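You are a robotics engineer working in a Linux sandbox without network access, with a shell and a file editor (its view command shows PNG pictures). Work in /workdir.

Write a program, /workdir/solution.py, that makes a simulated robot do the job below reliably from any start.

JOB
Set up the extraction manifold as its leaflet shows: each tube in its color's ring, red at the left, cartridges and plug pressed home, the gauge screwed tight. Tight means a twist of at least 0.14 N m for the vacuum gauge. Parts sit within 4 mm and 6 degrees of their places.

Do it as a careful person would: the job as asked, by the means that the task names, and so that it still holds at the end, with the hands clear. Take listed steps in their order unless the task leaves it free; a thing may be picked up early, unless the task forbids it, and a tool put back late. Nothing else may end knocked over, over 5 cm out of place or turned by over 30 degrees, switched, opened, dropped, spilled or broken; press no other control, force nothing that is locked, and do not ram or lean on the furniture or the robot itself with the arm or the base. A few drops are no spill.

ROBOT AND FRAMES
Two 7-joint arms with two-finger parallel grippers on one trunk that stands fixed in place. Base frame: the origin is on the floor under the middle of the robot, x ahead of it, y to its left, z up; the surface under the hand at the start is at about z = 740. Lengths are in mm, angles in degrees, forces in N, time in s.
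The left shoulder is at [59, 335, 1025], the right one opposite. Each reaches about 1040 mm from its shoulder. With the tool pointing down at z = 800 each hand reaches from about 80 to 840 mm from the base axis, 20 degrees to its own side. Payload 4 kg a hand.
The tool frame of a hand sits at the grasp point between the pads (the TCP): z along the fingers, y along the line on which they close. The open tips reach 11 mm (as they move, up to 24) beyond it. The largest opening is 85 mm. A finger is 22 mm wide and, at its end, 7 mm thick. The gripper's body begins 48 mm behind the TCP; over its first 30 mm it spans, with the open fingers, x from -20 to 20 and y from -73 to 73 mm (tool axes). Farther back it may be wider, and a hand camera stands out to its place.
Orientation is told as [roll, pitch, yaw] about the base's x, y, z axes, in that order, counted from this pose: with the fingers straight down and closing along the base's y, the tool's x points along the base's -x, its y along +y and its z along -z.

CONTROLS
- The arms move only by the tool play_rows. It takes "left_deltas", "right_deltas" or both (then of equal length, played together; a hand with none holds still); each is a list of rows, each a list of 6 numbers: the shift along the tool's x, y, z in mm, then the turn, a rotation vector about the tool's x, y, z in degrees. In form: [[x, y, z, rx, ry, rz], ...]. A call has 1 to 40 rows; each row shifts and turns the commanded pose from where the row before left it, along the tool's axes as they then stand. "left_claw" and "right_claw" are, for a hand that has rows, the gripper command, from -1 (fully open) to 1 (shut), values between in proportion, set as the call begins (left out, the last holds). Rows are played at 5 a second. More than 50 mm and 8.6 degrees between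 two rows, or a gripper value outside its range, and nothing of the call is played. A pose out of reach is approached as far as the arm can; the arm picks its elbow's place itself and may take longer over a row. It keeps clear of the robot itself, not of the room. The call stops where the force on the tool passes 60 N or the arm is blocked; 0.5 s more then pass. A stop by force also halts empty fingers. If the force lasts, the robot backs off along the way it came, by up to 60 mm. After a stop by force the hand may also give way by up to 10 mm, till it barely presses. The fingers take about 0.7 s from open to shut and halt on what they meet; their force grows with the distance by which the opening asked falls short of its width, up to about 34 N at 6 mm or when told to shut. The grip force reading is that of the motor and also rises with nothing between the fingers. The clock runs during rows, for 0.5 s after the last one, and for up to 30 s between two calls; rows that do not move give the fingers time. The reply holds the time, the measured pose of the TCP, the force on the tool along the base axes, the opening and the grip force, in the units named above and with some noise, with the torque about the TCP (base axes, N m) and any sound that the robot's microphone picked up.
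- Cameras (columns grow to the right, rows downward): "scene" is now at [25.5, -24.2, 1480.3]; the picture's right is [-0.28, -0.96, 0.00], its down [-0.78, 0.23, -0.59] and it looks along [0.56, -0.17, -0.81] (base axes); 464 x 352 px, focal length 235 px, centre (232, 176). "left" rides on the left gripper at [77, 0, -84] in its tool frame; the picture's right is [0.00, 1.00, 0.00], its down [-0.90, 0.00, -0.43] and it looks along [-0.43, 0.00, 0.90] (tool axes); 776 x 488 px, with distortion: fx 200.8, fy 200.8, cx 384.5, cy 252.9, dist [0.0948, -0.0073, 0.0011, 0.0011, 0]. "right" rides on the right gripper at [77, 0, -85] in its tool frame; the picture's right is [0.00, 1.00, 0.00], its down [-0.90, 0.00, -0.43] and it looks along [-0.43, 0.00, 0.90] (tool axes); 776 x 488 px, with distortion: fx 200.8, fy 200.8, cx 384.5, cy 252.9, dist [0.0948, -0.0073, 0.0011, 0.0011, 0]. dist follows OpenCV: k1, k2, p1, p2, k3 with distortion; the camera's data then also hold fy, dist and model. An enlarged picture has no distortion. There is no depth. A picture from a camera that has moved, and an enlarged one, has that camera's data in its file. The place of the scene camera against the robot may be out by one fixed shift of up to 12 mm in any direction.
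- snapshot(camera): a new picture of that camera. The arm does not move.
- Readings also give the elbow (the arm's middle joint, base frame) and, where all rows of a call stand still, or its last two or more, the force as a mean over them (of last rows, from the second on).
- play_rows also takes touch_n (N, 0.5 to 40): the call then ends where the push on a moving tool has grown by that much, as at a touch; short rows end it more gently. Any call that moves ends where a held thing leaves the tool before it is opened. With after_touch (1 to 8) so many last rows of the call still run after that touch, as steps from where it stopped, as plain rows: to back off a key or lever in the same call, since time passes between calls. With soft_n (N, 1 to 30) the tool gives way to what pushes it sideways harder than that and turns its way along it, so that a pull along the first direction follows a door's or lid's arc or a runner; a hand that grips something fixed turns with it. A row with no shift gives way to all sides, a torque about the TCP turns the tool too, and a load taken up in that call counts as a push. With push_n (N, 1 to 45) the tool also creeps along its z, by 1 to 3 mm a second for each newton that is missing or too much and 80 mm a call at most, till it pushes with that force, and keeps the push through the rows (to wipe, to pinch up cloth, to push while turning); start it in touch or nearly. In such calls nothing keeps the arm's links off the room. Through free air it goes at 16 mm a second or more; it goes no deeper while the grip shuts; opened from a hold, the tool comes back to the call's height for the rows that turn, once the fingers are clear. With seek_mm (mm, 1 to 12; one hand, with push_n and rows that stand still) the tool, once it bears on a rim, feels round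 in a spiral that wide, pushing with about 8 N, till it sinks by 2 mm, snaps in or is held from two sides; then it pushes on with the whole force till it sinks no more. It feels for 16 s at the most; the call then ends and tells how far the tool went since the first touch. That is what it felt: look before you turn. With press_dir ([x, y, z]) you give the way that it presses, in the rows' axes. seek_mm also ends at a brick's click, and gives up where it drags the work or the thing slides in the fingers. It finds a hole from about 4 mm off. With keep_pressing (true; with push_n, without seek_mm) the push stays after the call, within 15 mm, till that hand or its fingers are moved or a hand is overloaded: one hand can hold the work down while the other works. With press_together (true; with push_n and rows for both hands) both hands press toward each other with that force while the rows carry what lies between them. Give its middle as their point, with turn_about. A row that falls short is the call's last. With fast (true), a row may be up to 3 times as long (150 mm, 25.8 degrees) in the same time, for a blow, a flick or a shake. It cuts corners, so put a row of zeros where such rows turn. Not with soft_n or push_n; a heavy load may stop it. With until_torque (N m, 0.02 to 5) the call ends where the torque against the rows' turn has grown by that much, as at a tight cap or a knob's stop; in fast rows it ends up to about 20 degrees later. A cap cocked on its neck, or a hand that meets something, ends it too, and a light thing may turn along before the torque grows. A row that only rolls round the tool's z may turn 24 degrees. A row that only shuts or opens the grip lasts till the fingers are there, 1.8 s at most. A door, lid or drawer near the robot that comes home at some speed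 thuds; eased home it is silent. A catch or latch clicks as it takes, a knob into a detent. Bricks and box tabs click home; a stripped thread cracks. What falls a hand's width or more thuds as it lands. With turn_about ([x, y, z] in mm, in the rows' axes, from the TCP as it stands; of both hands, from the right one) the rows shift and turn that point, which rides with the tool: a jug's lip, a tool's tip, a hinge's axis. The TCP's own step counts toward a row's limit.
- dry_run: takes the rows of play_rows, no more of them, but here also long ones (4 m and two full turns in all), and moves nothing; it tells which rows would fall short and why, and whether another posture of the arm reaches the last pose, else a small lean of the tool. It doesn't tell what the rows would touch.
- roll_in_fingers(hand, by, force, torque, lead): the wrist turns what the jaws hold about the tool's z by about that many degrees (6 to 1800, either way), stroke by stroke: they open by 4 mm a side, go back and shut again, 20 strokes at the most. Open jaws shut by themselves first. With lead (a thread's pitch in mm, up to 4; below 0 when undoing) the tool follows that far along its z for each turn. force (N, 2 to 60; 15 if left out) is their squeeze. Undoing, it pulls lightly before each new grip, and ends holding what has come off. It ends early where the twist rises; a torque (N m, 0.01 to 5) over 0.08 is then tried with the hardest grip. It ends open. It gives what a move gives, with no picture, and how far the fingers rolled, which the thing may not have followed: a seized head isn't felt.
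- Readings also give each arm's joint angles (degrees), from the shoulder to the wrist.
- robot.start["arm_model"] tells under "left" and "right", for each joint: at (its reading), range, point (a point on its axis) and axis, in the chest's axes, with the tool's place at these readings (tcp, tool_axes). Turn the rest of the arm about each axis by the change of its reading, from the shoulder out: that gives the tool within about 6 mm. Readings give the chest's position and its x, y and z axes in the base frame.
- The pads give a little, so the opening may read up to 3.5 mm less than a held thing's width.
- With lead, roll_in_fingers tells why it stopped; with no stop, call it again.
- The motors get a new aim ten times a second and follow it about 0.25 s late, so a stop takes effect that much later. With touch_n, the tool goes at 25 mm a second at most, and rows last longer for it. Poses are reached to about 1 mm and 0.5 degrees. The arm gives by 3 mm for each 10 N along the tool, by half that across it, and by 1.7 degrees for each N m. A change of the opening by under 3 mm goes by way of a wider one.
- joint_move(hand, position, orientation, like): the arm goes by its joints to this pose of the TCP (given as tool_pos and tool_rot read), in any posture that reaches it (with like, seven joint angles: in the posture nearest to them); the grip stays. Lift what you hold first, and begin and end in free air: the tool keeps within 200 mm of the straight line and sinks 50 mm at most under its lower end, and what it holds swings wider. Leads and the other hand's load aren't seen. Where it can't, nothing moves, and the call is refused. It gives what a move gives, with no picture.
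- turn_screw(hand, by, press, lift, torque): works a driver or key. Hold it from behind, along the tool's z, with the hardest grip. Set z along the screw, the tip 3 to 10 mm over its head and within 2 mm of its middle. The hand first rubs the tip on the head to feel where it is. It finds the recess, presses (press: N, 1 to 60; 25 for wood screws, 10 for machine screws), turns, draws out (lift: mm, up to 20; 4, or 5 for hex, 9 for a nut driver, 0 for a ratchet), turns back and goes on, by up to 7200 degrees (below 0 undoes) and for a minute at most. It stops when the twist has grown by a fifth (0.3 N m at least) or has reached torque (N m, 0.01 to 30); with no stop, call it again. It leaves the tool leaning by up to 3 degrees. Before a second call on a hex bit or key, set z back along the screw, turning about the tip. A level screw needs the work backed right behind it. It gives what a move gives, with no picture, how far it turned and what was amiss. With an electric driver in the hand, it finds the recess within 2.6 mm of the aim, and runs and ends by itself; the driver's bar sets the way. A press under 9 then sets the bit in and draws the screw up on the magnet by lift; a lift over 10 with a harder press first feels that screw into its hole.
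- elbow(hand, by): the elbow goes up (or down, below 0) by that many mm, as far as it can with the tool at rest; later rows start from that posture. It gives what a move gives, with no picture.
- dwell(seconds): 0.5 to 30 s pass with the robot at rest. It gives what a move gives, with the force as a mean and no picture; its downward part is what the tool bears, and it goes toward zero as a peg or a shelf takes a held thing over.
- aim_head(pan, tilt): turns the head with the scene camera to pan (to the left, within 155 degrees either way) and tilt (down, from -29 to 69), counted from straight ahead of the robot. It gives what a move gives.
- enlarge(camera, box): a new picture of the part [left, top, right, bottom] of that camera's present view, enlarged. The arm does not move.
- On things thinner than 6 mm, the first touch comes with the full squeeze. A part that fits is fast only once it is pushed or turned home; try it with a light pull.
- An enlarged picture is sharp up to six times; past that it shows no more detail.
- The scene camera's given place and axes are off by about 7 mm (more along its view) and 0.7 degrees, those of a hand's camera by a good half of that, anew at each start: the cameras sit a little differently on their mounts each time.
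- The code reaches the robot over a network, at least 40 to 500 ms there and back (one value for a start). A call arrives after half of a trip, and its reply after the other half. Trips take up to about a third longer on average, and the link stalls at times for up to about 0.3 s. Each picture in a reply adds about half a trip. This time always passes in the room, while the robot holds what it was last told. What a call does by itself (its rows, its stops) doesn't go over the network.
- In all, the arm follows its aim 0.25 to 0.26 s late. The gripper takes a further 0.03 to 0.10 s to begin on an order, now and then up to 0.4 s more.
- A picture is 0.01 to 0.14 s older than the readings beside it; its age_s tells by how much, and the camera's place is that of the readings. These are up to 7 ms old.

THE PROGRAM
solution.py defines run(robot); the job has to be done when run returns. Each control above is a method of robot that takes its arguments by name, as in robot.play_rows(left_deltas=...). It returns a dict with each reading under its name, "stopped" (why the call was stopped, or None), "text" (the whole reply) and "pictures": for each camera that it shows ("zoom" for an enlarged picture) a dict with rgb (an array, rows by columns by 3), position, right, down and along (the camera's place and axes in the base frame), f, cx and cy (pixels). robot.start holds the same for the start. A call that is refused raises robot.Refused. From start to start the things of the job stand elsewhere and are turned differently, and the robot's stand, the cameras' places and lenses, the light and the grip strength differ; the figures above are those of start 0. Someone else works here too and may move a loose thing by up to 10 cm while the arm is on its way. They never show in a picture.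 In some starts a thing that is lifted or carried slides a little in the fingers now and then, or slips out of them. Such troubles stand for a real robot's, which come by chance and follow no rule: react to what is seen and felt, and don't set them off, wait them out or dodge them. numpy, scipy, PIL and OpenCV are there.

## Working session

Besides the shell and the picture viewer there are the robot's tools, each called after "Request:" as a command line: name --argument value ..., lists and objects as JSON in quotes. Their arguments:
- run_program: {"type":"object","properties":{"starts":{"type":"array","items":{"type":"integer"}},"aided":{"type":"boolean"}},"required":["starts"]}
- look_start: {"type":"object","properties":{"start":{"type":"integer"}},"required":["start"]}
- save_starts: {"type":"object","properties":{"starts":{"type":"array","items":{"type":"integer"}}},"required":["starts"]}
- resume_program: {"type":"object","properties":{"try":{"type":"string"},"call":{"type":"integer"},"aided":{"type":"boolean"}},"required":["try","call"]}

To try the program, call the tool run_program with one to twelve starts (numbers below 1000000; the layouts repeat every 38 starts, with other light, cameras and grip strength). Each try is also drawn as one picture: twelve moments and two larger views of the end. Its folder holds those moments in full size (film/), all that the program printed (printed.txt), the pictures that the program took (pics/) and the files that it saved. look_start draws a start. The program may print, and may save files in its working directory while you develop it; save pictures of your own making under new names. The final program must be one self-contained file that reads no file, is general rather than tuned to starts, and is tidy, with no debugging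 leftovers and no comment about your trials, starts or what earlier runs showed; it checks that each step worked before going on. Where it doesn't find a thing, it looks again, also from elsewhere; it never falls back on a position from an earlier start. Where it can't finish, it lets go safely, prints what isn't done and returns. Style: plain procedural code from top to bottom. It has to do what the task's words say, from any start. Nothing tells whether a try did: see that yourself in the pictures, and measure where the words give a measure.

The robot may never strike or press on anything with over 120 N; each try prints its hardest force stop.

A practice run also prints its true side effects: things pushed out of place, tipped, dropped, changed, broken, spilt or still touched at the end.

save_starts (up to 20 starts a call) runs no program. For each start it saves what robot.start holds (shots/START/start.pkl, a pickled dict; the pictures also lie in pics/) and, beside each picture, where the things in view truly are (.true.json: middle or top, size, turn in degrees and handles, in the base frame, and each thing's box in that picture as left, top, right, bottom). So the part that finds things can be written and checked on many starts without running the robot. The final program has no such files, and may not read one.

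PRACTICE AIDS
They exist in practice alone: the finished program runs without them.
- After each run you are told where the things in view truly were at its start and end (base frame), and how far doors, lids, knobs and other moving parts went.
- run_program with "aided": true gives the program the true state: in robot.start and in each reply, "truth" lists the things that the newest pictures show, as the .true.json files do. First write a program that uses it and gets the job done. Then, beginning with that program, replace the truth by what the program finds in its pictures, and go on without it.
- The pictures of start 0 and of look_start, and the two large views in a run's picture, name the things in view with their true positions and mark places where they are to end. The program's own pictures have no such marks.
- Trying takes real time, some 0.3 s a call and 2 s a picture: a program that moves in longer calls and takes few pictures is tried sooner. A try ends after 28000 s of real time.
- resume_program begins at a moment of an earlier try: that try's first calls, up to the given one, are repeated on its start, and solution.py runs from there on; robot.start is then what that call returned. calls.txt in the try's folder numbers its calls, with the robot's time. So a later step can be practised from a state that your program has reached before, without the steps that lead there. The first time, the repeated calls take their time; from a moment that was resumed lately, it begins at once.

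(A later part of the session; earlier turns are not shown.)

```bash
cd /workdir && cat src/40_arm.py src/50_plan.py
```

```text
# ---------------------------------------------------------------- the arms

JOINT_SIGNS = {"left": np.array([-1, 1, 1, 1, 1, 1, 1]), "right": np.array([1, 1, -1, 1, -1, 1, -1])}


def reading(hand, what):
    return np.array(state["reply"][f"{hand}_{what}"], float)


def tool_pose(hand):
    pose = shift(*reading(hand, "tool_pos"))
    pose[:3, :3] = Rotation.from_euler("xyz", reading(hand, "tool_rot"), degrees=True).as_matrix()
    return pose @ FINGERS_DOWN


def chain(hand, joints):
    """The tool's pose for joint readings."""
    arm = state["arm"][hand]
    q = np.moveaxis(np.asarray(joints, float) * JOINT_SIGNS[hand], -1, 0)
    elbow = shift(*arm["shoulder"]) @ turn("z", q[0]) @ turn("y", q[1]) @ turn("z", q[2]) @ shift(z=arm["upper"])
    wrist = elbow @ turn("y", q[3]) @ turn("z", q[4]) @ shift(z=arm["fore"])
    return wrist @ turn("y", q[5]) @ turn("z", q[6] + arm["roll"]) @ shift(z=arm["hand"])


def learn_arms(start):
    state["arm"] = {}
    for hand in HANDS:
        model = start["arm_model"][hand]
        points = np.array(model["point"]) @ np.array(start["chest axes"]) + start["chest position"]
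        arm = state["arm"][hand] = {
            "shoulder": points[1], "upper": norm(points[3] - points[1]), "fore": norm(points[5] - points[3]),
            "hand": norm(np.array(model["tcp"]) - model["point"][5]), "range": np.array(model["range"]), "roll": 0.0}
        arm["roll"] = yaw_of(inverse(chain(hand, reading(hand, "joint angles"))) @ tool_pose(hand))


def postures(hand, tools):
    """Joint readings for tool poses, for several places of the elbow, with a cost for each."""
    arm = state["arm"][hand]
    side = 1 if hand == "left" else -1
    swing = np.array([-30, -15, 0, 15, 30, 45, 60])
    reach = spot(tools, z=-arm["hand"]) - arm["shoulder"]
    span, ahead = norm(reach), unit(reach)
    a, b = arm["upper"], arm["fore"]
    foot = np.clip((a * a - b * b + span * span) / (2 * span), -a, a)
    top = unit(UP - ahead * ahead[:, 2:])
    out = (np.cos(np.radians(swing))[:, None] * top[:, None]
           + side * np.sin(np.radians(swing))[:, None] * np.cross(top, ahead)[:, None])
    upper = ahead[:, None] * foot[:, None, None] + out * np.sqrt(a * a - foot * foot)[:, None, None]
    axes = along(np.zeros(3), unit(upper))
    fore = np.einsum("nkji,nkj->nki", axes[..., :3, :3], unit(reach[:, None] - upper))
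    axes = axes @ along(np.zeros(3), fore)
    rest = np.swapaxes(axes, -1, -2)[..., :3, :3] @ (tools @ turn("z", -arm["roll"]))[:, None, :3, :3]
    q = np.degrees(np.stack([
        np.arctan2(upper[..., 1], upper[..., 0]), np.arccos(np.clip(upper[..., 2] / a, -1, 1)),
        np.arctan2(fore[..., 1], fore[..., 0]), np.arccos(np.clip(fore[..., 2], -1, 1)),
        np.arctan2(rest[..., 1, 2], rest[..., 0, 2]), np.arccos(np.clip(rest[..., 2, 2], -1, 1)),
        np.arctan2(rest[..., 2, 1], -rest[..., 2, 0])], -1)) * JOINT_SIGNS[hand]
    room = np.minimum(q - arm["range"][:, 0], arm["range"][:, 1] - q)
    room[..., 3] = np.minimum(q[..., 3] - 12, room[..., 3])
    room[..., 5] = np.minimum(q[..., 5] - 18, room[..., 5])
    room[..., [4, 6]] -= 6
    cost = (np.clip(1 - room / 25, 0, None) ** 2).sum(-1) * 3 + ((swing - 10) / 40) ** 2
    cost += (q[..., 0] / 90) ** 4 + (q[..., 2] / 110) ** 4
    elbow, wrist = (arm["shoulder"] + upper)[..., :2], (arm["shoulder"] + reach)[:, None, :2]
    off_trunk = np.minimum(np.minimum(norm(elbow), norm(elbow + wrist) / 2) - 210, norm(wrist) - 260)
    cost += 2 * np.exp(-off_trunk.clip(0) / 30)
    return q, np.where((room.min(-1) > 6) & (upper[..., 2] > 60) & (off_trunk > 0), cost, np.inf)


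def solve_arm(hand, stations):
    """The best posture for each run of tool poses (runs, stations, 4, 4): joints at each station, and cost."""
    runs, count = stations.shape[:2]
    q, cost = postures(hand, stations.reshape(-1, 4, 4))
    q, cost = q.reshape(runs, count, -1, 7), cost.reshape(runs, count, -1).max(1)
    if count > 1:
        cost[np.abs(np.diff(q, axis=1)).max((1, 3)) > 50] = np.inf
    best = cost.argmin(1)
    return q[np.arange(runs), :, best], cost[np.arange(runs), best]


# ---------------------------------------------------------------- choosing grips and paths

GAP = 4.0       # how much wider than a thing the fingers open at the least
BACK = 65.0     # how far behind a grip the hand stops to look
FINGER = np.array(      # balls: x, out from the pad's face, back from the tip, radius
    [(x, 3.5, back, 3.5) for x in (-7.5, 0, 7.5) for back in (3.5, 12, 22, 33)]
    + [(x, out, 0.8, 0.8) for x in (-10.2, 10.2) for out in (0.8, 6.2)]
    + [(x, 8.5, back, 5) for x in (-2.5, 2.5) for back in (11, 22, 34)]
    + [(x, 6.5, back, 6.5) for x in (-13, 13) for back in (47, 59)] + [(0, 15, 50, 11), (0, 24, 66, 16)])
PALM = np.array(        # balls: x, y, z, radius
    [(0, y, -68, 22) for y in (-48, -24, 0, 24, 48)] + [(-36, y, -92, 30) for y in (-14, 14)]
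    + [(88, 0, -95, 32), (52, 0, -108, 26), (0, 0, -112, 45), (0, 0, -160, 48), (0, 0, -215, 55), (0, 0, -300, 65)])


def finger_reach(width):
    return np.interp(width, [30, 40, 85], [24, 22.7, 11])


def hand_balls(width):
    """Balls (x, y, z, radius) that fill the hand at an opening, in the tool's frame."""
    width = np.asarray(width, float)[..., None]
    x, out, back, radius = FINGER.T
    fingers = [np.stack(np.broadcast_arrays(x, side * (width / 2 + out), finger_reach(width) - back, radius), -1)
               for side in (-1, 1)]
    return np.concatenate([*fingers, np.broadcast_to(PALM, width.shape[:-1] + PALM.shape)], -2)


def height_over_table(poses, balls):
    return (dot(poses[..., None, 2, :3], balls[..., :3]) - balls[..., 3]).min(-1) + poses[..., 2, 3] - TABLE


def round_grips(kind, low, high, radius, thorough):
    """Grips on one section of a round part; the longer the line that the pads bear on, the better."""
    heights = np.arange(high - 1.25 + 8 * thorough, low - 8 * thorough, -4 if high - low > 20 else -2)
    height, depth, pitch = grid(heights, (-2, 0.5, 3, 5.5, 8, 12), np.arange(-140, 141, 10))
    tips = shift(z=height) @ turn("y", pitch) @ FINGERS_DOWN @ shift(z=depth)
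    line = carry(inverse(tips), np.outer(np.arange(low + 0.25, high, 0.5), UP))
    bite = 0.5 * ((np.abs(line[..., 0]) < 9) & (line[..., 2] < -2) & (line[..., 2] > -35)).sum(-1)
    tools = tips @ shift(z=-finger_reach(2 * radius))
    solids = KINDS[kind]["solids"] + np.outer(KINDS[kind]["solids"][:, 6] > radius, [0, 0, -2, 2, 0, 0, 2])
    free = bite >= min(high - low, 4)
    balls = hand_balls(2 * radius + 1)
    for back in (0, 10):
        free &= (gap_to(solids, carry(tools @ shift(z=-back), balls[:, :3])) > balls[:, 3]).all(-1)
    unseen = np.exp(-((pitch - 36) / 20) ** 2) * KINDS[kind]["length"] / 60
    cost = 8 / (np.minimum(bite, 16) + 1) + 0.7 * (np.minimum(np.abs(pitch), 90) / 50) ** 2 + unseen
    deep = -0.07 if kind == "gauge" else 0.02       # the heavy gauge is safer well inside the fingers
    cost = np.where(free, cost + deep * (high - tips[:, 2, 3]), np.inf)
    if not thorough:
        least = np.tile(cost.reshape(len(heights), -1).min(0), len(heights))
        free &= (cost == least) & (np.abs(pitch) <= 60)
    return tools[free], np.full(free.sum(), 2.0 * radius), pitch[free], cost[free]


def lengthwise_grips(pitch):
    """Grips along the lid, on its two middle ports or, from below, on the needles under them; and their widths."""
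    dip, above = np.sin(np.radians(pitch)), np.abs(pitch) < 90
    widths = np.where(above, 53.0, 40.6)
    tips = shift(-10 * dip, 0, np.where(above, 43 + 11 * np.abs(dip), 18 - 11 * np.abs(dip)))
    return turn("z", 90) @ tips @ turn("y", pitch) @ FINGERS_DOWN @ shift(z=-finger_reach(widths)), widths


@functools.cache
def grips(kind, thorough):
    """Ways to hold a thing: the tool's poses in its frame, the widths between the pads, the pitches and the costs.

    Thoroughness 0 gives the usual ones, 1 all, and 2 those off its middle, where a finger wedges it out of a corner.
    """
    if thorough == 2:
        tools, widths, pitches, costs = (np.concatenate([column] * 2) for column in grips(kind, 1))
        return tools @ shift(y=np.repeat([-2, 2], len(tools) // 2)), widths, pitches, costs + 3
    if kind == "rack":      # by one post, with the camera over the rings
        end, x, pitch = grid((0, 180), (77, 80, 83), np.arange(-24, 25, 8))
        tools = turn("z", end) @ shift(x, 0, 70) @ turn("y", pitch) @ FINGERS_DOWN @ shift(z=-12)
        return tools, np.full(len(x), 24.0), pitch, (pitch / 16) ** 2 + np.abs(x - 81) / 6
    if kind == "lid":       # across the middle of the port bar or, where that cannot be, along it by two ports
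        pitch = np.arange(-32, 33, 8)
        by_bar = shift(z=29.5 + 11 * np.abs(np.sin(np.radians(pitch)))) @ turn("y", pitch) @ FINGERS_DOWN @ shift(z=-24)
        by_ports, widths = lengthwise_grips(pitch)
        return (np.concatenate([by_bar, by_ports]), np.r_[np.full(len(pitch), 26.0), widths], np.tile(pitch, 2),
                np.r_[(pitch / 16) ** 2, (pitch / 16) ** 2 + 8])
    if kind == "fallen rack":   # by the faces of one post, from halfway between its top and its upper side
        x, side, pitch = grid((-83, 83), (-90, 90), range(30, 91, 10))
        tools = shift(x, 0, 65) @ turn("x", -pitch) @ turn("z", side) @ FINGERS_DOWN @ shift(z=-24)
        return tools, np.full(len(x), 6.0), pitch, ((pitch - 55) / 20) ** 2
    if kind == "fallen lid":    # by the upper edge of its plate or, where that cannot be, along it
        x, side, pitch = grid((-19, 0, 19), (0, 180), range(-45, 46, 15))
        by_edge = shift(x, 22, 23.6) @ turn("x", 90) @ turn("z", side) @ turn("y", pitch) @ shift(z=-24)
        roll = np.arange(-174, 180, 12)
        by_pair, widths = lengthwise_grips(roll)
        by_pair = np.concatenate([by_pair, by_pair @ turn("z", 180)])
        return (np.concatenate([by_edge, by_pair]), np.r_[np.full(len(x), 6.3), widths, widths], np.r_[pitch, roll, roll],
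                np.r_[(pitch / 30) ** 2 + np.abs(x) / 19, np.full(len(by_pair), 8)])
    sections = [round_grips(kind, *hold, thorough) for hold in KINDS[kind]["holds"]]
    if thorough:
        low, high, depth = KINDS[kind]["faces"]
        x, depth = grid((-4, 0, 4), (depth, depth - 2.5))
        tips = shift(z=(low + high) / 2) @ turn("x", 90) @ FINGERS_DOWN @ shift(x, 0, depth)
        sections.append((tips @ shift(z=-finger_reach(high - low)), 0 * x + high - low, 0 * x + 90,
                         2 + np.abs(x) / 8 + (depth.max() - depth) / 2 + 3 * (kind != "plug")))
    return [np.concatenate(column) for column in zip(*sections)]


def crowding(name, tools, widths, rise):
    """The cost of closeness for a hand that comes along its fingers, shuts on a thing, and rises."""
    floor = height_over_table(tools, hand_balls(widths + 2 * GAP))
    gaps = np.where(floor > 0.8, 25.0, 0.0)
    for back, up, opening in ((0, 0, GAP), (0, 0, 0), (14, 0, GAP), (32, 0, GAP), (BACK, 0, GAP),
                              (0, rise / 5, 0), (0, rise / 2, 0)):
        left = gaps > 0.6
        poses = shift(z=up) @ tools[left] @ shift(z=-back)
        gaps[left] = np.minimum(gaps[left], clearance(poses, hand_balls(widths[left] + opening), [name]))
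    closeness = 4.5 * np.exp(-gaps.clip(0) / 3.5) + np.exp(-gaps.clip(0) / 12) + np.exp(-floor.clip(0) / 2)
    return np.where(gaps > 0.6, closeness, np.inf)


def roomy_opening(name, tool, width):
    """The opening at which the fingers keep clear of both a thing and its neighbours by the most."""
    gaps = np.arange(GAP, 3.1 * GAP)
    poses = np.repeat(tool @ shift(z=np.array([[0], [-14], [-32]])), len(gaps), 1)
    balls = hand_balls(width + gaps)
    room = np.minimum(clearance(poses, balls, [name]), height_over_table(poses, balls) + 3).min(0)
    return width + gaps[np.argmax(np.minimum(room, gaps / 2) + gaps / 10)]


def stances(name, poses, tools, widths, rise, hands=HANDS):
    """For each hand, pose of a thing and grip: the cost, and the joints behind the grip, at it and over it."""
    shape = (len(hands), len(poses), len(tools))
    tools, widths = (poses[:, None] @ tools).reshape(-1, 4, 4), np.tile(widths, len(poses))
    costs, joints = np.full((len(hands), len(tools)), np.inf), np.zeros((len(hands), len(tools), 3, 7), np.float32)
    for lot in lots(tools, 25):
        room = crowding(name, tools[lot], widths[lot], rise)
        fits = lot.start + np.flatnonzero(room < np.inf)
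        stations = np.stack([tools[fits] @ shift(z=-BACK), tools[fits], shift(z=rise) @ tools[fits]], 1)
        for k, hand in enumerate(hands if len(fits) else ()):
            joints[k, fits], costs[k, fits] = solve_arm(hand, stations)
        costs[:, lot] += room
    costs += state["chance"].random(costs.shape) * min(0.4 * state["attempt"], 1.5)
    return costs.reshape(shape), joints.reshape(*shape, 3, 7)


def plan_pick(name, places, rise, onward=0, good=(4, np.inf, np.inf)):
    """The best hand and grip that take a thing and can also bring it to one of these places (all spins given)."""
    plan = {"cost": np.inf}
    for thorough, enough in enumerate(good[:1] if name in LARGE else good):
        plan = min(plan, best_grip(name, places, rise, onward, thorough), key=cost_of)
        if plan["cost"] < enough:
            break
    return plan


def cost_of(plan):
    return plan["cost"]


def best_grip(name, places, rise, onward, thorough):
    tools, widths, pitches, grip_costs = grips(kind_of(name), thorough)
    poses = spun(kind_of(name), things[name])
    here, joints = stances(name, poses, tools, widths, 45)
    here += grip_costs + 0.7 * (np.array(HANDS) != state["hand"])[:, None, None]
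    families = np.arange(len(tools)) if name in LARGE else 100 * pitches + widths
    tried = [np.where(families == family, costs, np.inf) for costs in here.min(1) for family in np.unique(families)]
    tried = np.unique([costs.argmin() for costs in tried if np.isfinite(costs.min())])
    if not len(tried) or not len(places):
        return {"cost": np.inf}
    there, later = stances(name, places, tools[tried], widths[tried], rise)
    there += np.reshape(onward, (-1, 1))
    side, k = np.unravel_index((here[..., tried].min(1) + there.min(1)).argmin(), (2, len(tried)))
    turning = np.abs(joints[side, :, tried[k], None, 2] - later[side, :, k, 2]).max(-1)
    total = here[side, :, tried[k], None] + there[side, :, k] + 0.003 * turning
    spin = total.min(1).argmin()
    return {"cost": total.min(), "name": name, "hand": HANDS[side], "width": widths[tried[k]],
            "tool": poses[spin] @ tools[tried[k]], "joints": joints[side, spin, tried[k], 0]}


def plan_put(places, rise, onward=0):
    """The number of the best of these places for the held thing, and the joints over it."""
    hand = state["hand"]
    costs, joints = stances(state["held"], places, inverse(state["grip"])[None], [state["width"]], rise, [hand])
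    joints = joints[0, :, 0, 2]
    costs = costs.ravel() + onward + 0.003 * np.abs(joints - reading(hand, "joint angles")).max(-1)
    log("put cost %.1f" % costs.min(initial=np.inf))  # dev
    return (costs.argmin(), joints[costs.argmin()]) if np.isfinite(costs).any() else (None, None)


def free_patch(name):
    """A place on the table, within both hands' reach, that has room for a thing."""
    patches = shift(*grid(np.arange(400, 661, 20), np.arange(-340, 361, 20)), TABLE)
    size = 125 if name in LARGE else 70
    ring = carry(SPINS[::2], [(radius, 0, 20) for radius in (size / 3, size / 1.5, size)]).reshape(-1, 3)
    room = clearance(patches, np.c_[ring, np.full(len(ring), 15)], [name]).clip(-30, 10)
    whim = state["chance"].random(len(room)) * state["attempt"]
    return patches[np.argmax(room + whim - norm(spot(patches)[:, :2] - (500, 0)) / 40)]


def resting_places(name):
    """Where a thing can wait: a tube in a free socket, anything else on the table, a fallen thing also as it lay."""
    kind = kind_of(name)
    if "tube" in kind and "holder" in things:
        sockets = things["holder"] @ shift(*np.transpose(WIDE_SOCKETS), 5)
        return sockets[clearance(sockets, np.array([[0, 0, 50, 0]]), [name]) > 12]
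    places = free_patch(name) @ SPINS[::3]
    if name in state["fallen"]:
        places = np.concatenate([places @ turn("x", roll) @ shift(z=-roll / 5) for roll in KINDS[kind]["rests"]])
    elif name in ROUND:
        places = places @ turn("y", 87 if kind == "cartridge" else 90) @ shift(*-middle(kind, np.eye(4)))
    return shift(z=TABLE - lowest_point(kind, places)) @ places


def makeshift_places(name):
    """Poses as near the table as any grip can bring a round part, and a cost: how far it would sink from each.

    A pose from which it may end on its head costs more.
    """
    kind, patch = kind_of(name), free_patch(name)
    heading, pitch = grid(range(0, 360, 30), range(-60, 61, 6))
    poses = turn("z", heading) @ turn("y", pitch) @ FINGERS_DOWN @ state["grip"]
    poses = shift(*(spot(patch) - middle(kind, poses)).T) @ poses
    fingers = height_over_table(poses @ inverse(state["grip"]), hand_balls(state["width"] + 2 * GAP))
    poses = shift(z=-np.minimum(lowest_point(kind, poses) - TABLE, fingers - 2)) @ poses
    falls = spot(poses, z=KINDS[kind]["length"] / 2)[:, 2] - TABLE
    return poses, falls / 3 + np.maximum(tilt_of(poses) - 105, 0) / 2


def waiting_places(name):
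    """Resting places with all their spins, and what it would cost to bring the thing on from each.

    A fallen thing has first to be stood up; any other goes to its seat.
    """
    kind, pose, rests = kind_of(name), things[name], resting_places(name)
    upright = (tilt_of(rests) < 30) & (name in state["fallen"])
    goals, onward = rests[upright] if upright.any() else free_seats(name), np.zeros(len(rests))
    for k in np.flatnonzero(~upright):
        things[name] = rests[k]
        onward[k] = min(plan_pick(name, goals, KINDS[kind]["rise"], good=(np.inf, np.inf))["cost"], 30)
    things[name] = pose
    places = spun(kind, rests)
    return places, np.repeat(onward, len(places) // len(rests))


def hand_and_load(hand):
    balls = hand_balls(reading(hand, "gripper_width"))
    if state["held"] and hand == state["hand"]:
        corners = np.vstack(hulls(kind_of(state["held"])))
        points = np.vstack([corners * scale for scale in ((1, 1, 1), (0.6, 1, 1), (0.2, 1, 1), (1, 1, 0.5))])
        balls = np.vstack([balls, np.c_[carry(state["grip"], points), np.ones(len(points))]])
    return balls


def nearest_posture(hand, poses, joints, extra=0):
    """Of some poses, the one with a good posture near these joints: (pose, joints), or None."""
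    q, cost = postures(hand, poses)
    cost = cost + np.abs(q - joints).max(-1) / 15 + np.reshape(extra, (-1, 1))
    k, swing = np.unravel_index(cost.argmin(), cost.shape)
    return (poses[k], q[k, swing]) if np.isfinite(cost.min()) else None


def raised(hand, stop, balls, height, retreat):
    """A stop above this one, nearer the shoulder and more upright if it must be: a list of one, or of none."""
    pose, joints = stop
    rise = max(height - height_over_table(pose, balls), 0)
    inward = unit((state["arm"][hand]["shoulder"] - spot(pose)) * (1, 1, 0))
    righting = unit(np.cross(pose[:3, 2], -UP)) * min(180 - tilt_of(pose), 50)
    options = grid((0, 0.3, 0.7), (0, 0.4, 1)).T
    poses = [nudge(np.r_[spot(pose) + (pull * rise + retreat) * inward + rise * UP, part * righting])
             @ shift(*-spot(pose)) @ pose for pull, part in options]
    stop = nearest_posture(hand, np.array(poses), joints, options @ (3, 5))
    return [stop] if stop and rise + retreat > 8 else []


def tightest(hand, stops, balls):
    """By how much a route misses the room that it should keep, and the stop to raise there and its number."""
    joints = np.concatenate([np.linspace(a[1], b[1], 24) for a, b in zip(stops, stops[1:])])
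    path = chain(hand, joints)
    gaps = np.minimum(clearance(path, balls, most=40.0), height_over_table(path, balls) * 0.3)
    points = carry(path, balls[:, :3])[..., :2]
    wanted = [min(gaps[end], 25) - 4 + norm(points - points[end]).max(-1) / 3 for end in (0, -1)]
    lack = np.minimum(np.minimum(*wanted), 40) - gaps
    k = lack.argmax()
    return max(lack[k], 0), (path[k], joints[k]), k // 24 + 1


def plan_route(hand, goal):
    """Stops (pose, joints) that lead the hand up, over everything on the bench, and down to a goal; or None."""
    balls, start = hand_and_load(hand), (tool_pose(hand), reading(hand, "joint angles"))
    if np.abs(goal[1] - start[1]).max() < 10 and tightest(hand, [start, goal], balls)[0] == 0:
        return [goal]
    routes = []
    for mending in (0, 1, 3):
        for height, retreat in ((150, 0), (200, 0), (255, 0), (255, 60), (320, 0), (320, 60), (320, 120), (380, 120)):
            ends = [raised(hand, stop, balls, height, retreat) for stop in (start, goal)]
            stops = [start, *ends[0], *ends[1], goal]
            lack, worst, k = tightest(hand, stops, balls)
            for _ in range(mending * (lack > 0)):
                stops[k:k] = raised(hand, worst, balls, height + 40, retreat) if lack else []
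                lack, worst, k = tightest(hand, stops, balls)
            routes.append((lack, stops[1:]))
            if lack == 0:
                log("route", len(routes) - 1)  # dev
                return stops[1:]
    lack, stops = min(routes, key=lambda route: route[0])
    log("route LACK %.0f" % lack)  # dev
    return stops if lack < 12 else None


def plan_peek(hand, over, joints, target, span):
    """A pose near `over` from which the hand's camera sees a point past the held thing, and the joints for it."""
    lens = state["lens"][hand][1]
    side, back = grid((1, -1, 0.5, -0.5, 0), (0, 45, 90))
    ahead = unit((over @ lens)[:3, 2] * (1, 1, 0))
    peeks = shift(*np.outer(-ahead, back)) @ over @ shift(y=side * span)
    room = np.min([clearance(shift(*(part * (spot(over) - spot(peeks))).T) @ peeks, hand_and_load(hand))
                   for part in (0, 0.35, 0.7)], 0)
    seen_at = carry(inverse(peeks @ lens), [target])[:, 0]
    dip = np.arctan2(seen_at[:, 1], seen_at[:, 2])
    out_of_sight = np.abs(dip - dip.clip(-0.5, 0.15))       # beyond the picture's top, or behind the hand
    costs = 4 * (1 - abs(side)) + back / 45 + 15 * out_of_sight + 30 * np.exp(-room / 6)
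    return nearest_posture(hand, peeks, joints, costs) or (over, joints)


def plan_side_view(hand, points, tools):
    """A pose and joints from which a free hand sees two points from beside the other hand's fingers, or None.

    It keeps to its own side, and clear of the other hand at each of these tool poses.
    """
    heading, fall, span, roll, aside = grid(range(0, 360, 15), (20, 32, 44), (280, 400), range(0, 360, 45), (8, 28))
    eyes = shift(*np.mean(points, 0)) @ turn("z", heading) @ turn("y", 90 + fall) @ shift(z=-span)
    poses = eyes @ turn("z", roll) @ turn("x", -aside) @ inverse(state["lens"][hand][1])
    mine, theirs = np.vstack([PALM, (0, 0, -10, 60)]), np.vstack([PALM, hand_and_load(state["hand"])[::4]])
    apart = np.min([norm(carry(inverse(tool) @ poses, mine[:, :3])[:, :, None] - theirs[:, :3])
                    - mine[:, 3:] - theirs[:, 3] for tool in tools], (0, 2, 3))
    own_side = (spot(poses, z=-310) - spot(tools[0], z=-310))[:, 1] * (1 if hand == "left" else -1)
    free = (apart > 70) & (own_side > 220) & (clearance(poses, mine, most=60.0) > 50)
    free &= height_over_table(poses, mine) > 160
    costs = 10 / np.maximum(np.abs(eyes[:, :3, 2] @ tools[0][:3, 1]), 0.1) + span / 60
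    for point, weight in zip(points, (20, 6)):
        sights = along(np.array(point), unit(spot(eyes) - point))
        costs += weight * (clearance(sights, np.array([(0, 0, z, 0) for z in range(30, 200, 12)])) < 8)
    costs += state["chance"].random(len(costs)) * 2 * state["attempt"]
    return nearest_posture(hand, poses, reading(hand, "joint angles"), np.where(free, costs, np.inf))
```

```bash
cd /workdir && cat src/60_move.py; for s in 228 230 232 240 242 238 236; do cp -r runs/046_start$s data/keep/; done; ls runs/046_start230
```

```text
# ---------------------------------------------------------------- moving and looking

PARKING = {"left": (400, 490, 1080), "right": (400, -620, 1080)}
OUTLOOKS = {    # for each hand: where its camera stands, what it looks at, and how it is turned
    "right": [((450, -380, 1160), (590, -400), -30), ((450, -30, 1160), (570, -90), -90),
              ((620, -200, 1160), (570, -150), -180), ((550, -490, 1140), (560, -370), 90)],
    "left": [((420, -90, 1160), (500, -60), 90), ((520, 150, 1160), (680, 140), 30),
             ((620, 10, 1160), (560, 20), 180), ((630, 290, 1120), (660, 130), -90)]}


def note(reply):
    """Keeps a reply's readings and sounds, and notices when the held thing has left the fingers."""
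    state["reply"] = reply
    state["calls"] += 1  # dev
    heard = [line for line in reply["text"].splitlines() if line.startswith("heard")]
    state["heard"] += " ".join(heard)
    state["stale"] |= any("thud" in line or "pop" in line for line in heard)
    if any("pop" in line for line in heard):
        state["fixed"] -= {name for name in ROUND if kind_of(name) in SNAPPING}
    if heard or reply["stopped"]: log("  !", heard, (reply["stopped"] or "")[:110])  # dev
    if state["held"]:
        name, hand = state["held"], state["hand"]
        things[name] = tool_pose(hand) @ state["grip"]
        if reading(hand, "gripper_width") < 0.6 * state["width"]:
            state["held"] = None
            del things[name]
            set_fingers(hand, 40)
            raise lost(f"the {name} has slipped out of the fingers")
    return reply


def play(hand, rows, claw=None, **options):
    options[hand + "_deltas"] = [[float(value) for value in row] for row in rows]
    if claw is not None:
        options[hand + "_claw"] = float(claw)
    reply = state["robot"].play_rows(**options)
    state["reply"] = reply
    if reply["stopped"] or "push_n" in options or "until_torque" in options:
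        state["aim"][hand] = tool_pose(hand)
    return note(reply)


def follow(hand, poses, **options):
    """Plays a row for each pose."""
    rows = [step_between(a, b) for a, b in zip([state["aim"][hand], *poses], poses)]
    state["aim"][hand] = poses[-1]
    return play(hand, rows, **options)


def glide(hand, pose, stride=25, **options):
    start = state["aim"][hand]
    step = step_between(start, pose)
    count = int(min(max(norm(step[:3]) / stride, norm(step[3:]) / 6), 39)) + 1
    return follow(hand, [start @ nudge(step * (k + 1) / count) for k in range(count)], **options)


def set_fingers(hand, width):
    """Opens the fingers to a width, or shuts them with their whole force at 0."""
    play(hand, [np.zeros(6)], claw=np.clip((42.3 - width) / 43, -1, 1) if width else 1)


def swing(hand, pose, joints):
    """Moves by the joints; a path that bows far from the straight line, or is refused, is taken in halves."""
    start = reading(hand, "joint angles")
    path = chain(hand, np.linspace(start, joints, 13))
    points = spot(path)
    bow, sag = norm(points - np.linspace(points[0], points[-1], 13)).max(), min(points[[0, -1], 2]) - points[:, 2].min()
    if bow > 150 or sag > 30 or not try_joint_move(hand, pose, joints):
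        if np.abs(joints - start).max() < 20:
            glide(hand, pose, touch_n=8)
        else:
            swing(hand, path[6], (start + joints) / 2)
            if np.abs(joints - reading(hand, "joint angles")).max() > 0.8 * np.abs(joints - start).max():
                raise Setback("the arm cannot get there")
            swing(hand, pose, joints)
    if np.abs(reading(hand, "joint angles") - joints).max() > 15: log("posture", reading(hand, "joint angles"), joints)  # dev
    if norm(step_between(tool_pose(hand), pose)) > 8:
        log("HELD UP", step_between(tool_pose(hand), pose), spot(pose), start, joints, state["reply"]["text"])  # dev
        raise lost("the arm was held up on its way")


def try_joint_move(hand, pose, joints):
    angles = Rotation.from_matrix((pose @ FINGERS_DOWN)[:3, :3]).as_euler("xyz", degrees=True)
    try:
        state["reply"] = state["robot"].joint_move(hand=hand, position=spot(pose).tolist(),
                                                   orientation=angles.tolist(), like=joints.tolist())
    except state["robot"].Refused:
        log("REFUSED", hand, reading(hand, "joint angles"), joints, spot(pose))  # dev
        return False
    state["aim"][hand] = tool_pose(hand) if state["reply"]["stopped"] else pose
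    note(state["reply"])
    return True


def travel(hand, pose, joints):
    route = plan_route(hand, (pose, joints))
    if not route:
        glide(hand, shift(z=50) @ tool_pose(hand), touch_n=3)
        raise Setback("there is no clear way for the hand")
    for stop in route:
        swing(hand, *stop)


def park(hand):
    if norm(spot(tool_pose(hand)) - PARKING[hand]) > 30:
        poses = shift(*PARKING[hand]) @ SPINS @ FINGERS_DOWN
        travel(hand, *nearest_posture(hand, poses, reading(hand, "joint angles")))


def other_than(hand):
    return HANDS[1 - HANDS.index(hand)]


def look(hand, point, radius):
    """An enlarged view of what lies within a radius of a point."""
    lens, camera = state["lens"][hand]
    local = carry(inverse(tool_pose(hand) @ camera), [point])[0]
    half = np.clip(lens["f"] * radius / local[2], 70, 250) * np.array([1, 0.63])
    centre = np.clip(local[:2] / local[2] * lens["f"] + (lens["cx"], lens["cy"]), half,
                     np.array(lens["rgb"].shape[1::-1]) - half)
    box = np.r_[centre - half, centre + half].astype(int).tolist()
    state["calls"] += 1  # dev
    view = new_view(hand, state["robot"].enlarge(camera=hand, box=box)["pictures"]["zoom"])
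    view["number"] = state["calls"]; dump(view)  # dev
    return view


def fingers_of(hand):
    """For each finger, points whose hull it is."""
    balls = hand_balls(reading(hand, "gripper_width"))[:2 * len(FINGER), None]
    skin = balls[..., :3] + balls[..., 3:] * np.vstack([np.eye(3), -np.eye(3)])
    return list(carry(tool_pose(hand), skin.reshape(2, -1, 3)))


def past_fingers(view):
    """The view without what the fingers and the held thing hide."""
    bodies = fingers_of(view["hand"])
    if state["held"] and view["hand"] == state["hand"]:
        bodies += [carry(things[state["held"]], hull) for hull in hulls(kind_of(state["held"]))]
    return covered(view, bodies)


def side_views(points, tools, radius):
    """The free hand's view of the held thing and its goal, if it can get one."""
    hand = other_than(state["hand"])
    goal = plan_side_view(hand, points, tools)
    if not goal:
        return []
    try:
        travel(hand, *goal)
    except Setback:
        if not state["held"]:
            raise
        park(hand)
        return []
    log("side view %.2f" % abs(unit(spot(goal[0] @ state["lens"][hand][1]) - points[0]) @ tools[0][:3, 1]), spot(goal[0]), "tilt %.0f" % (180 - tilt_of(goal[0])))  # dev
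    view = past_fingers(look(hand, np.mean(points, 0), radius))
    nearer = [name for name in state["placed"] if "cartridge" in name
              and project(view, spot(things[name], z=40))[1] < project(view, points[0])[1]]
    bodies = [carry(things[name], hull) for name in nearer for hull in hulls("cartridge")]
    return [covered(view, bodies + fingers_of(state["hand"]))]


def look_from(hand, eye, target, yaw):
    """Brings a hand's camera to a place and returns its view of a point on the bench; no view if out of reach."""
    sight = unit(np.subtract(target, eye))
    camera = nudge(np.r_[eye, Rotation.align_vectors([sight], [-UP])[0].as_rotvec(degrees=True)])
    turns = np.array([0, -20, 20, -50, 50, -90, 90])
    poses = camera @ turn("z", yaw + turns) @ FINGERS_DOWN @ turn("y", 8) @ shift(-77, 0, 85)
    goal = nearest_posture(hand, poses, reading(hand, "joint angles"), np.abs(turns) / 8)
    if not goal:
        return []
    travel(hand, *goal)
    return [past_fingers(look(hand, target, 1.05 * norm(np.subtract(target, eye))))]


def survey():
    """Looks over the bench with the free hands; while a thing is missing, again from further round."""
    views = []
    for spread in (0, 1):
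        for hand in ("right", "left") if state["hand"] == "right" else HANDS:
            if not (state["held"] and hand == state["hand"]):
                park(other_than(hand))
                for eye, target, yaw in OUTLOOKS[hand]:
                    out = spread * np.r_[np.subtract(target, (560, -70)), 0]
                    views += look_from(hand, eye + 0.3 * out - spread * np.array([50, 0, 30]),
                                       (*target, TABLE + 20) + 0.7 * out, yaw)
        if not state["calibrated"]:
            state["calibrated"] = calibrate(views)
            search_leaflet(views)
        missing = refresh(views)
        log("survey", spread, "missing", missing, *["\n  %s %s %.0f %.0f" % (name, spot(pose), tilt_of(pose), yaw_of(pose)) for name, pose in things.items()])  # dev
        if not missing:
            break
    state["stale"] = False
calls.txt
dumps.pkl
film
film.png
log.txt
pics
printed.txt
solution.py
```

```bash
cd /workdir && cat src/70_job.py
```

```text
# ---------------------------------------------------------------- handling the parts

TIGHT = 0.19    # N m: the twist that the gauge needs, and a margin for the noise of the reading
NEW_LOOK = 0.4  # how much a new look counts against all earlier ones, for a thing that has stayed in its place
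PATIENCE = 14   # tries in a row that bring no part to its seat
STEPS = [["rack"], *[[name] for name in ROUND[:4]], ["lid"], list(ROUND[4:8]), ["plug"], ["gauge"]]


def close_look(hand, name):
    point, radius = (spot(things[name], z=40), 190) if name in LARGE else (middle(kind_of(name), things[name]), 105)
    return past_fingers(look(hand, point, radius))


def come_to(hand, name, tool, joints, opening):
    """Brings the open fingers round a thing, after a last look at it, and returns the tool's pose there."""
    park(other_than(hand))
    state["hand"] = hand
    travel(hand, tool @ shift(z=-BACK), joints)
    set_fingers(hand, opening)
    before = things[name]
    if track(name, [close_look(hand, name)]) > 4.5:
        raise lost(f"the {name} has moved")
    tool = things[name] @ inverse(before) @ tool
    if not glide(hand, tool @ shift(z=-20), touch_n=4)["stopped"]:
        glide(hand, tool, 2, touch_n=4)
    miss = step_between(tool, tool_pose(hand))
    log("at", name, miss, reading(hand, "force"), "opening", opening)  # dev
    if norm(miss[:3]) > 3.5:
        back_off(hand)
        raise lost(f"the way to the {name} is blocked")
    if state["reply"]["stopped"]:
        glide(hand, tool_pose(hand) @ shift(z=-0.8))
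    return tool


def back_off(hand):
    glide(hand, state["aim"][hand] @ shift(z=-25), 5)
    glide(hand, state["aim"][hand] @ shift(z=25 - BACK))


def take_hold(hand, name, width, opening):
    set_fingers(hand, 0)
    log("grip", reading(hand, "gripper_width"), reading(hand, "grasp_force"), reading(hand, "force"))  # dev
    if abs(reading(hand, "gripper_width") - width + 0.5) > 4:
        set_fingers(hand, max(opening, reading(hand, "gripper_width") + GAP))
        back_off(hand)
        if name in ROUND and not is_placed(name):
            state["missed"].append(things.pop(name))
        raise lost(f"the fingers did not get hold of the {name}")


def grasp(plan):
    name, hand, width = plan["name"], plan["hand"], plan["width"]
    log("PICK", name, hand, "cost %.1f" % plan["cost"], "w", width, "tilt %.0f" % (180 - tilt_of(plan["tool"])), "part", spot(things[name]), "pitch %.0f" % np.degrees(np.arctan2(*((inverse(plan["tool"]) @ things[name])[[0, 2], 2] * (1, -1)))))  # dev
    opening = roomy_opening(name, plan["tool"], width)
    tool = come_to(hand, name, plan["tool"], plan["joints"], opening)
    take_hold(hand, name, width, opening)
    grip = inverse(tool @ nudge(step_between(tool, tool_pose(hand)) * (1, 0, 1, 0, 1, 0))) @ things[name]
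    off_centre = spot(grip, z=KINDS[kind_of(name)].get("length", 0) / 2)[1] * (name not in state["fallen"])
    state.update(held=name, width=width, grip=shift(y=-off_centre) @ grip, misses=0)
    state["doubted"].discard(name)


def lift(height):
    """Raises the held thing straight up, and further while it is still among others."""
    hand = state["hand"]
    glide(hand, shift(z=height) @ state["aim"][hand], 6)
    corners = np.vstack(hulls(kind_of(state["held"])))
    if clearance(things[state["held"]], np.c_[corners, np.zeros(len(corners))]) < 6:
        glide(hand, shift(z=50) @ state["aim"][hand], 10)


def bring_over(place, joints, base, rise):
    """Brings the held thing over a place, by way of a look at its base and at the grip; returns the tool's goal."""
    name, hand = state["held"], state["hand"]
    park(other_than(hand))
    over = shift(z=rise) @ place @ inverse(state["grip"])
    target = spot(place, z=KINDS[kind_of(name)]["mouth"])
    travel(hand, *plan_peek(hand, over, joints, target, 110 if name in LARGE else 45))
    eye, load = spot(tool_pose(hand) @ state["lens"][hand][1]), middle(kind_of(name), things[name])
    beside = side_views([load, target], [tool_pose(hand), over, place @ inverse(state["grip"])],
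                        260 if name in LARGE else 170)
    view = look(hand, eye + 100 * unit(unit(load - eye) + unit(target - eye)), 110)
    slid = track_held([view, *beside], tool_pose(hand))
    things[name] = tool_pose(hand) @ state["grip"]
    if base:
        before = things[base]
        if track(base, [past_fingers(view), *beside]) > 5:
            raise Setback(f"the {base} has moved")
        relocate(base, before @ nudge(NEW_LOOK * step_between(before, things[base])))
        place = things[base] @ inverse(before) @ place
    if slid is None and name not in state["doubted"]:
        state["doubted"].add(name)
        raise Setback(f"the {name} does not show in the fingers")
    if slid and slid > (14 if name in LARGE else 6):
        raise Setback(f"the {name} has slid in the fingers")
    tool = place @ inverse(state["grip"])
    glide(hand, shift(z=rise) @ tool)
    return tool


def short_of(tool):
    return spot(tool_pose(state["hand"]))[2] - spot(tool)[2]


def lower(tool, mouth):
    """Lowers the held thing, slowly where it enters and where it lands, and says whether it has touched."""
    hand = state["hand"]
    if short_of(tool) < mouth + 14 or not glide(hand, shift(z=mouth + 12) @ tool, touch_n=4)["stopped"]:
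        heights = np.r_[np.arange(mouth + 11, mouth - 5, -1.4), np.arange(mouth - 6, 5, -20), np.arange(5, -5, -1.2)]
        heights = heights[(heights == np.minimum.accumulate(heights)) & (heights > -5) & (heights < short_of(tool))]
        follow(hand, shift(z=heights) @ tool, touch_n=2.5)
    log("lowered %.1f" % short_of(tool), "off", (spot(tool_pose(hand)) - spot(tool))[:2], reading(hand, "force"), bool(state["reply"]["stopped"]))  # dev
    return bool(state["reply"]["stopped"])


def press(tool, force):
    """Presses the held thing down till it bears with this force, but no further than the arm gives at its seat."""
    heights = np.arange(short_of(tool) - 0.7, min(-0.5 * force, short_of(tool) - 1), -0.7)
    follow(state["hand"], shift(z=heights) @ tool, touch_n=force)
    log("pressed %.1f" % short_of(tool), reading(state["hand"], "force"), bool(state["reply"]["stopped"]))  # dev


def seek_hole(tool):
    """Feels round on the rim on which the held thing stands; returns the tool's goal over where it has come to be."""
    hand = state["hand"]
    play(hand, np.zeros((10, 6)), push_n=9, seek_mm=3, press_dir=(-tool_pose(hand)[2, :3]).tolist())
    log("sought %.1f" % short_of(tool), (spot(tool_pose(hand)) - spot(tool))[:2], reading(hand, "force"))  # dev
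    if reading(hand, "force")[2] > 3:
        glide(hand, shift(z=0.2 * reading(hand, "force")[2]) @ state["aim"][hand])
    return shift(z=-short_of(tool)) @ tool_pose(hand)


def feel_in(tool, mouth, slack):
    """Lowers the held thing into a hole. It yields to a push from the side; from a flat rim it tries all round."""
    hand = state["hand"]
    offset, centre, deepest = np.zeros(3), np.zeros(3), np.inf
    for heading in yaw_of(tool_pose(hand)) + np.resize([0, 180, 90, 270, 45, 225, 135, 315], 13):
        lower(shift(*offset) @ tool, mouth)
        if not slack <= short_of(tool) < mouth + 6:
            break
        if short_of(tool) < deepest - 2:
            centre, deepest = offset, short_of(tool)
        push, stride = reading(hand, "force") * (1, 1, 0), 2.2 if deepest > mouth - 2.5 else 1.3
        offset = offset + 1.3 * unit(push) if norm(push) > 1.4 else centre + spot(turn("z", heading), stride)
        glide(hand, shift(z=8) @ state["aim"][hand], 4)
    return short_of(tool) < slack


def thread_in(tool, mouth, slack):
    """Lowers the held thing into a shallow port; where it may have landed on the rim, feels for the hole."""
    if not lower(tool, mouth) or short_of(tool) > mouth + 5:
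        return False
    landing = short_of(tool)
    return landing > -4 and (landing < slack or -4 < short_of(seek_hole(tool)) < max(slack, landing - 2))


def snap_in(tool, mouth, slack):
    """Lowers the held thing into its port and presses till it snaps; on the rim, it feels for the hole."""
    state["heard"] = ""
    if lower(tool, mouth) and -4 < short_of(tool) < mouth + 5 or "snap" in state["heard"]:
        press(tool, 12)
        if "snap" not in state["heard"]:
            tool = seek_hole(tool) if short_of(tool) > slack + 1 else tool
            if -slack - 0.5 < short_of(tool) < mouth - 1:
                press(tool, 17)
    note(state["robot"].dwell(seconds=0.5))
    return "snap" in state["heard"]


def mean_load(hand):
    """The force on a hand at rest and the torque, as means of several readings."""
    loads = []
    for _ in range(6):
        note(state["robot"].dwell(seconds=0.5))
        loads.append((reading(hand, "force"), reading(hand, "torque")))
    return np.mean(loads, 0)


def sticks_in_lid():
    """Whether the held cartridge, raised a little, takes the lid along; if so, both are set back."""
    hand, tool = state["hand"], tool_pose(state["hand"])
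    glide(hand, shift(z=7) @ tool, 2)
    weight = -mean_load(hand)[0][2]
    log("weight %.2f" % weight)  # dev
    if weight > 0.8:
        glide(hand, shift(z=-2) @ tool, 1, touch_n=4)
    return weight > 0.8


def withdraw(tool, mouth, rise):
    """Takes the held thing back by the way it came: up to the rim, across to where it landed, and away."""
    hand, height = state["hand"], max(short_of(tool), mouth) + 1
    glide(hand, shift(z=height - short_of(tool)) @ tool_pose(hand), 4)
    glide(hand, shift(z=height) @ tool, 2)
    lift(max(rise - height, 10))


def let_go(pose):
    name, hand = state["held"], state["hand"]
    state["held"], things[name] = None, pose
    set_fingers(hand, roomy_opening(name, tool_pose(hand), state["width"]))
    back_off(hand)


def confirm(name):
    """Looks whether a thing that has been let go sits in its seat."""
    kind, seat, view = kind_of(name), things[name], close_look(state["hand"], name)
    pose = fit(kind, seat, [view], np.array([3, 3, 2, 1.5, 1.5, 2] if name in LARGE else [0.7, 0.7, 1, 1, 1, 0.1]))
    score = match(kind, pose, [view])[0]
    log("confirm", name, "%.2f %.2f" % match(kind, pose, [view]), step_between(seat, pose), view["number"])  # dev
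    note_fit(view, name, pose)  # dev
    if score < 0.65 or seat_under(name, pose) is None:
        raise lost(f"the {name} may not sit in its place")
    note_seated(name, shift(*spot(pose)[:2], spot(seat)[2]) @ turn("z", yaw_of(pose)) if name in LARGE else seat)


def seat_held():
    """Puts the held thing into a free seat; returns False if this grip reaches none."""
    name = state["held"]
    kind, seats = KINDS[kind_of(name)], free_seats(name)
    k, joints = plan_put(seats, kind["rise"])
    if k is None:
        return False
    tool = bring_over(seats[k], joints, kind["base"], kind["rise"])
    put_in = snap_in if kind_of(name) in SNAPPING else thread_in if name == "gauge" else feel_in
    home = put_in(tool, kind["mouth"], kind["slack"])
    if not home and not (kind["base"] == "lid" and short_of(tool) < kind["mouth"] - 3 and sticks_in_lid()):
        withdraw(tool, kind["mouth"], kind["rise"])
        state["misses"] += 1
        raise Setback(f"the {name} does not go in")
    let_go(tool @ state["grip"] if home else things[name])
    if put_in is snap_in:
        note_seated(name, things[name])
        state["fixed"].update([name] * home)
    else:
        confirm(name)
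    return True


def press_home(name):
    """Takes a fresh grip on a part that stands in its port, and presses it down as far as it goes."""
    plan = plan_pick(name, free_seats(name), 0)
    if plan["cost"] == np.inf:
        raise lost(f"no grip reaches the {name}")
    grasp(plan)
    press(shift(z=-KINDS[kind_of(name)]["mouth"]) @ tool_pose(plan["hand"]), 17)
    borne = state["reply"]["stopped"] or reading(plan["hand"], "force")[2] > 12
    let_go(things[name])
    if not borne:
        raise lost(f"the {name} does not sit in its port")
    note_seated(name, things[name])
    state["fixed"].add(name)


def set_down(places, onward):
    """Puts the held thing down to wait."""
    name = state["held"]
    base = "holder" if "tube" in name and "holder" in things else None
    k, joints = plan_put(places, 60, onward)
    if k is None and name in ROUND:
        base, (places, costs) = None, makeshift_places(name)
        k, joints = plan_put(places, 60, costs)
    if k is None:
        raise Setback(f"there is no room to put the {name} down")
    tool = bring_over(places[k], joints, base, 100 if base else 60)
    if not (feel_in(tool, 27, 6) if base else feel_in(tool, 10, 16)):
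        lift(60)
        raise lost(f"something is in the way of the {name}")
    let_go(settled(kind_of(name), tool @ state["grip"]) if name in ROUND else tool @ state["grip"])
    state["stale"] |= name in state["fallen"] or name in ROUND and not base and abs(tilt_of(things[name]) - 88) > 6


def leaning_on(name):
    """A loose round part that rests on this thing, or None."""
    for other in ROUND:
        if name in LARGE and other in things and not is_placed(other) and tilt_of(things[other]) > 15:
            balls = spine(kind_of(other))
            points = carry(inverse(things[name]) @ things[other], balls[:, :3])
            if ((gap_to(KINDS[name]["solids"], points) < balls[:, 3] + 2.5) & (points[:, 2] > 24)).any():
                return other
    return None


def choose_pick(names):
    """The pick that takes one of some like things to its seat, or else to where it can be gripped better."""
    other = leaning_on(names[0])
    if other:
        plan = plan_pick(other, spun(kind_of(other), resting_places(other)), 60)
        if plan["cost"] < np.inf:
            return plan
    plan = min((plan_pick(name, free_seats(name), KINDS[kind_of(name)]["rise"]) for name in names), key=cost_of)
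    for name in names:
        if plan["cost"] == np.inf:
            places, onward = waiting_places(name)
            plan = plan_pick(name, places, 60, onward)
        if plan["cost"] == np.inf and name in ROUND:
            plan = plan_pick(name, spun(kind_of(name), things[name]), 45)
    if plan["cost"] == np.inf:
        raise lost(f"no grip reaches the {kind_of(names[0])}")
    return plan


def advance(names):
    """Takes one of some like things a step further."""
    known = [name for name in names if name in things]
    if not known or "tank" not in things:
        raise lost(f"the {'tank' if known else kind_of(names[0])} is not in sight")
    if not state["held"]:
        if any(map(is_placed, known)):
            return press_home(next(filter(is_placed, known)))
        grasp(choose_pick(known))
        lift(45)
    name = state["held"]
    if name not in names:
        set_down(spun(kind_of(name), resting_places(name)), 0)
    elif state["misses"] >= 3 or not seat_held():
        set_down(*waiting_places(name))


def twist_on(hand, point):
    """The torque about the upright through a point."""
    force, torque = mean_load(hand)
    return torque[2] + np.cross((spot(tool_pose(hand)) - point) / 1000, force)[2]


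def plan_strokes():
    """The hand, its pose where a stroke on the gauge begins, the joints behind that, and the stroke's angle."""
    heading, pitch = grid(np.arange(0, 360, 10), (0, -8, 8, -16, 16, -26, 26))
    centre = shift(*spot(things["gauge"], z=27)) @ turn("z", yaw_of(things["tank"]))
    tools = centre @ turn("z", heading) @ turn("y", pitch) @ FINGERS_DOWN @ shift(z=4 - finger_reach(40))
    room = crowding("gauge", tools, np.full(len(tools), 48 - GAP), 0).reshape(36, -1)
    plans = []
    for hand, angle in itertools.product(HANDS, (60, 40, 20)):
        turned = [centre @ turn("z", -angle * part) @ inverse(centre) @ tools for part in (0.5, 1)]
        joints, costs = solve_arm(hand, np.stack([tools @ shift(z=-BACK), tools, *turned], 1))
        costs += np.max([np.roll(room, k, 0) for k in range(angle // 10 + 1)], 0).ravel()
        costs += (pitch / 12) ** 2 + 160 / angle + 0.5 * (hand != state["hand"])
        plans.append((costs.min(), hand, tools[costs.argmin()], joints[costs.argmin(), 0], angle))
    cost, *plan = min(plans, key=lambda plan: plan[0])
    log("STROKES cost %.1f" % cost, plan[0], plan[3], "tilt %.0f" % (180 - tilt_of(plan[1])))  # dev
    if cost == np.inf:
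        raise lost("no hand can turn the gauge")
    return plan


def tighten():
    """Screws the gauge in, stroke by stroke; once it is snug, in small steps till the twist is measured as tight."""
    hand, tool, joints, angle = plan_strokes()
    tool = come_to(hand, "gauge", tool, joints, 48)
    axis = shift(*spot(things["gauge"]))
    tool, twists, screwed, snug = inverse(axis) @ tool, [0.0], 0, False

    def stroke(degrees):
        return axis @ shift(z=-min((screwed + degrees) * 0.004, 4.2)) @ turn("z", -degrees) @ tool

    def give_way():
        axis[:3, 3] += reading(hand, "force") * (0.08, 0.08, 0.15)

    while screwed < 1800 and state["tight"] is None:
        take_hold(hand, "gauge", 40, 48)
        state["fixed"].add("gauge")
        give_way()
        turned = 0
        if not snug:
            snug = follow(hand, [stroke(k * angle / 10) for k in range(1, 11)], until_torque=0.13)["stopped"]
            turned = -yaw_of(tool_pose(hand) @ inverse(tool))
            log("stroke", reading(hand, "force"), reading(hand, "torque").round(2).tolist(), spot(tool_pose(hand)) - spot(stroke(turned)))  # dev
            if snug:
                axis[:3, 3] += spot(tool_pose(hand)) - spot(stroke(turned))
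            give_way()
        while snug and turned < angle - 2 and state["tight"] is None:
            turned += 3
            glide(hand, stroke(turned))
            twists.append(twist_on(hand, spot(axis)))
            log("twist %.0f %.3f" % (screwed + turned, twists[-1]), reading(hand, "force"))  # dev
            give_way()
            snug = max(twists[-2:]) > 0.05 or len(twists) % 4
            if twists[-1] >= TIGHT or min(twists[-8:]) >= 0.16:
                state["tight"] = twists[-1]
        set_fingers(hand, 48)
        screwed += turned
        if state["tight"] is None:
            glide(hand, stroke(0))
    back_off(hand)
    state["stale"] = True
    if state["tight"] is None:
        state["fixed"].discard("gauge")
        raise Setback("the gauge's thread does not take")


def leave():
    """Puts down whatever is still held, and takes both hands out of the way."""
    for _ in range(3):
        try:
            if state["held"]:
                set_down(spun(kind_of(state["held"]), resting_places(state["held"])), 0)
            for hand in (state["hand"], *HANDS):
                park(hand)
            return
        except (Setback, state["robot"].Refused):
            state["attempt"] += 1
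    if state["held"]:
        glide(state["hand"], shift(z=-350) @ tool_pose(state["hand"]), touch_n=3)
        let_go(things[state["held"]])


def begin(robot):
    things.clear()
    things["leaflet"] = shift(900, 500, TABLE) @ turn("y", -60)
    state.update(robot=robot, reply=robot.start, held=None, hand="right", placed={}, fixed=set(), missed=[],
                 fallen=set(), doubted=set(), stale=True, calibrated=False, heard="", attempt=0, tight=None,
                 chance=np.random.default_rng(0))
    state["calls"] = 0  # dev
    state["aim"] = {hand: tool_pose(hand) for hand in HANDS}
    state["mount"] = {hand: np.eye(4) for hand in HANDS}
    state["lens"] = {}
    for hand in HANDS:
        lens = robot.start["pictures"][hand]
        state["lens"][hand] = (lens, inverse(tool_pose(hand)) @ new_view(hand, lens)["camera"])
    learn_arms(robot.start)


def run(robot):
    begin(robot)
    most_placed = 0
    while state["attempt"] < PATIENCE:
        try:
            if state["stale"]:
                survey()
            steps = [[name for name in names if not is_done(name)] for names in STEPS]
            if any(steps):
                state["tight"] = state["tight"] if is_placed("gauge") else None
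                advance(next(names for names in steps if names))
            elif state["tight"] is None:
                tighten()
            else:
                break
        except Setback as setback:
            print(f"Trying again: {setback}.")
            log("SETBACK", setback)  # dev
        except robot.Refused as refusal:
            print(f"Trying again after a refused call: {refusal}")
            log("SETBACK REFUSED", refusal)  # dev
            state.update(stale=True, aim={hand: tool_pose(hand) for hand in HANDS})
        state["attempt"] += 1
        if len(state["placed"]) > most_placed:
            most_placed, state["attempt"] = len(state["placed"]), 0
            state["doubted"].clear()
    leave()
    undone = [f"the {name} in its place" for names in STEPS for name in names if not is_done(name)]
    undone += ["the gauge screwed tight"] * (state["tight"] is None)
    if undone:
        print("Not done:", ", ".join(undone) + ".")
    else:
        print(f"The manifold is set up; the gauge is tight at {state['tight']:.2f} N m.")
```

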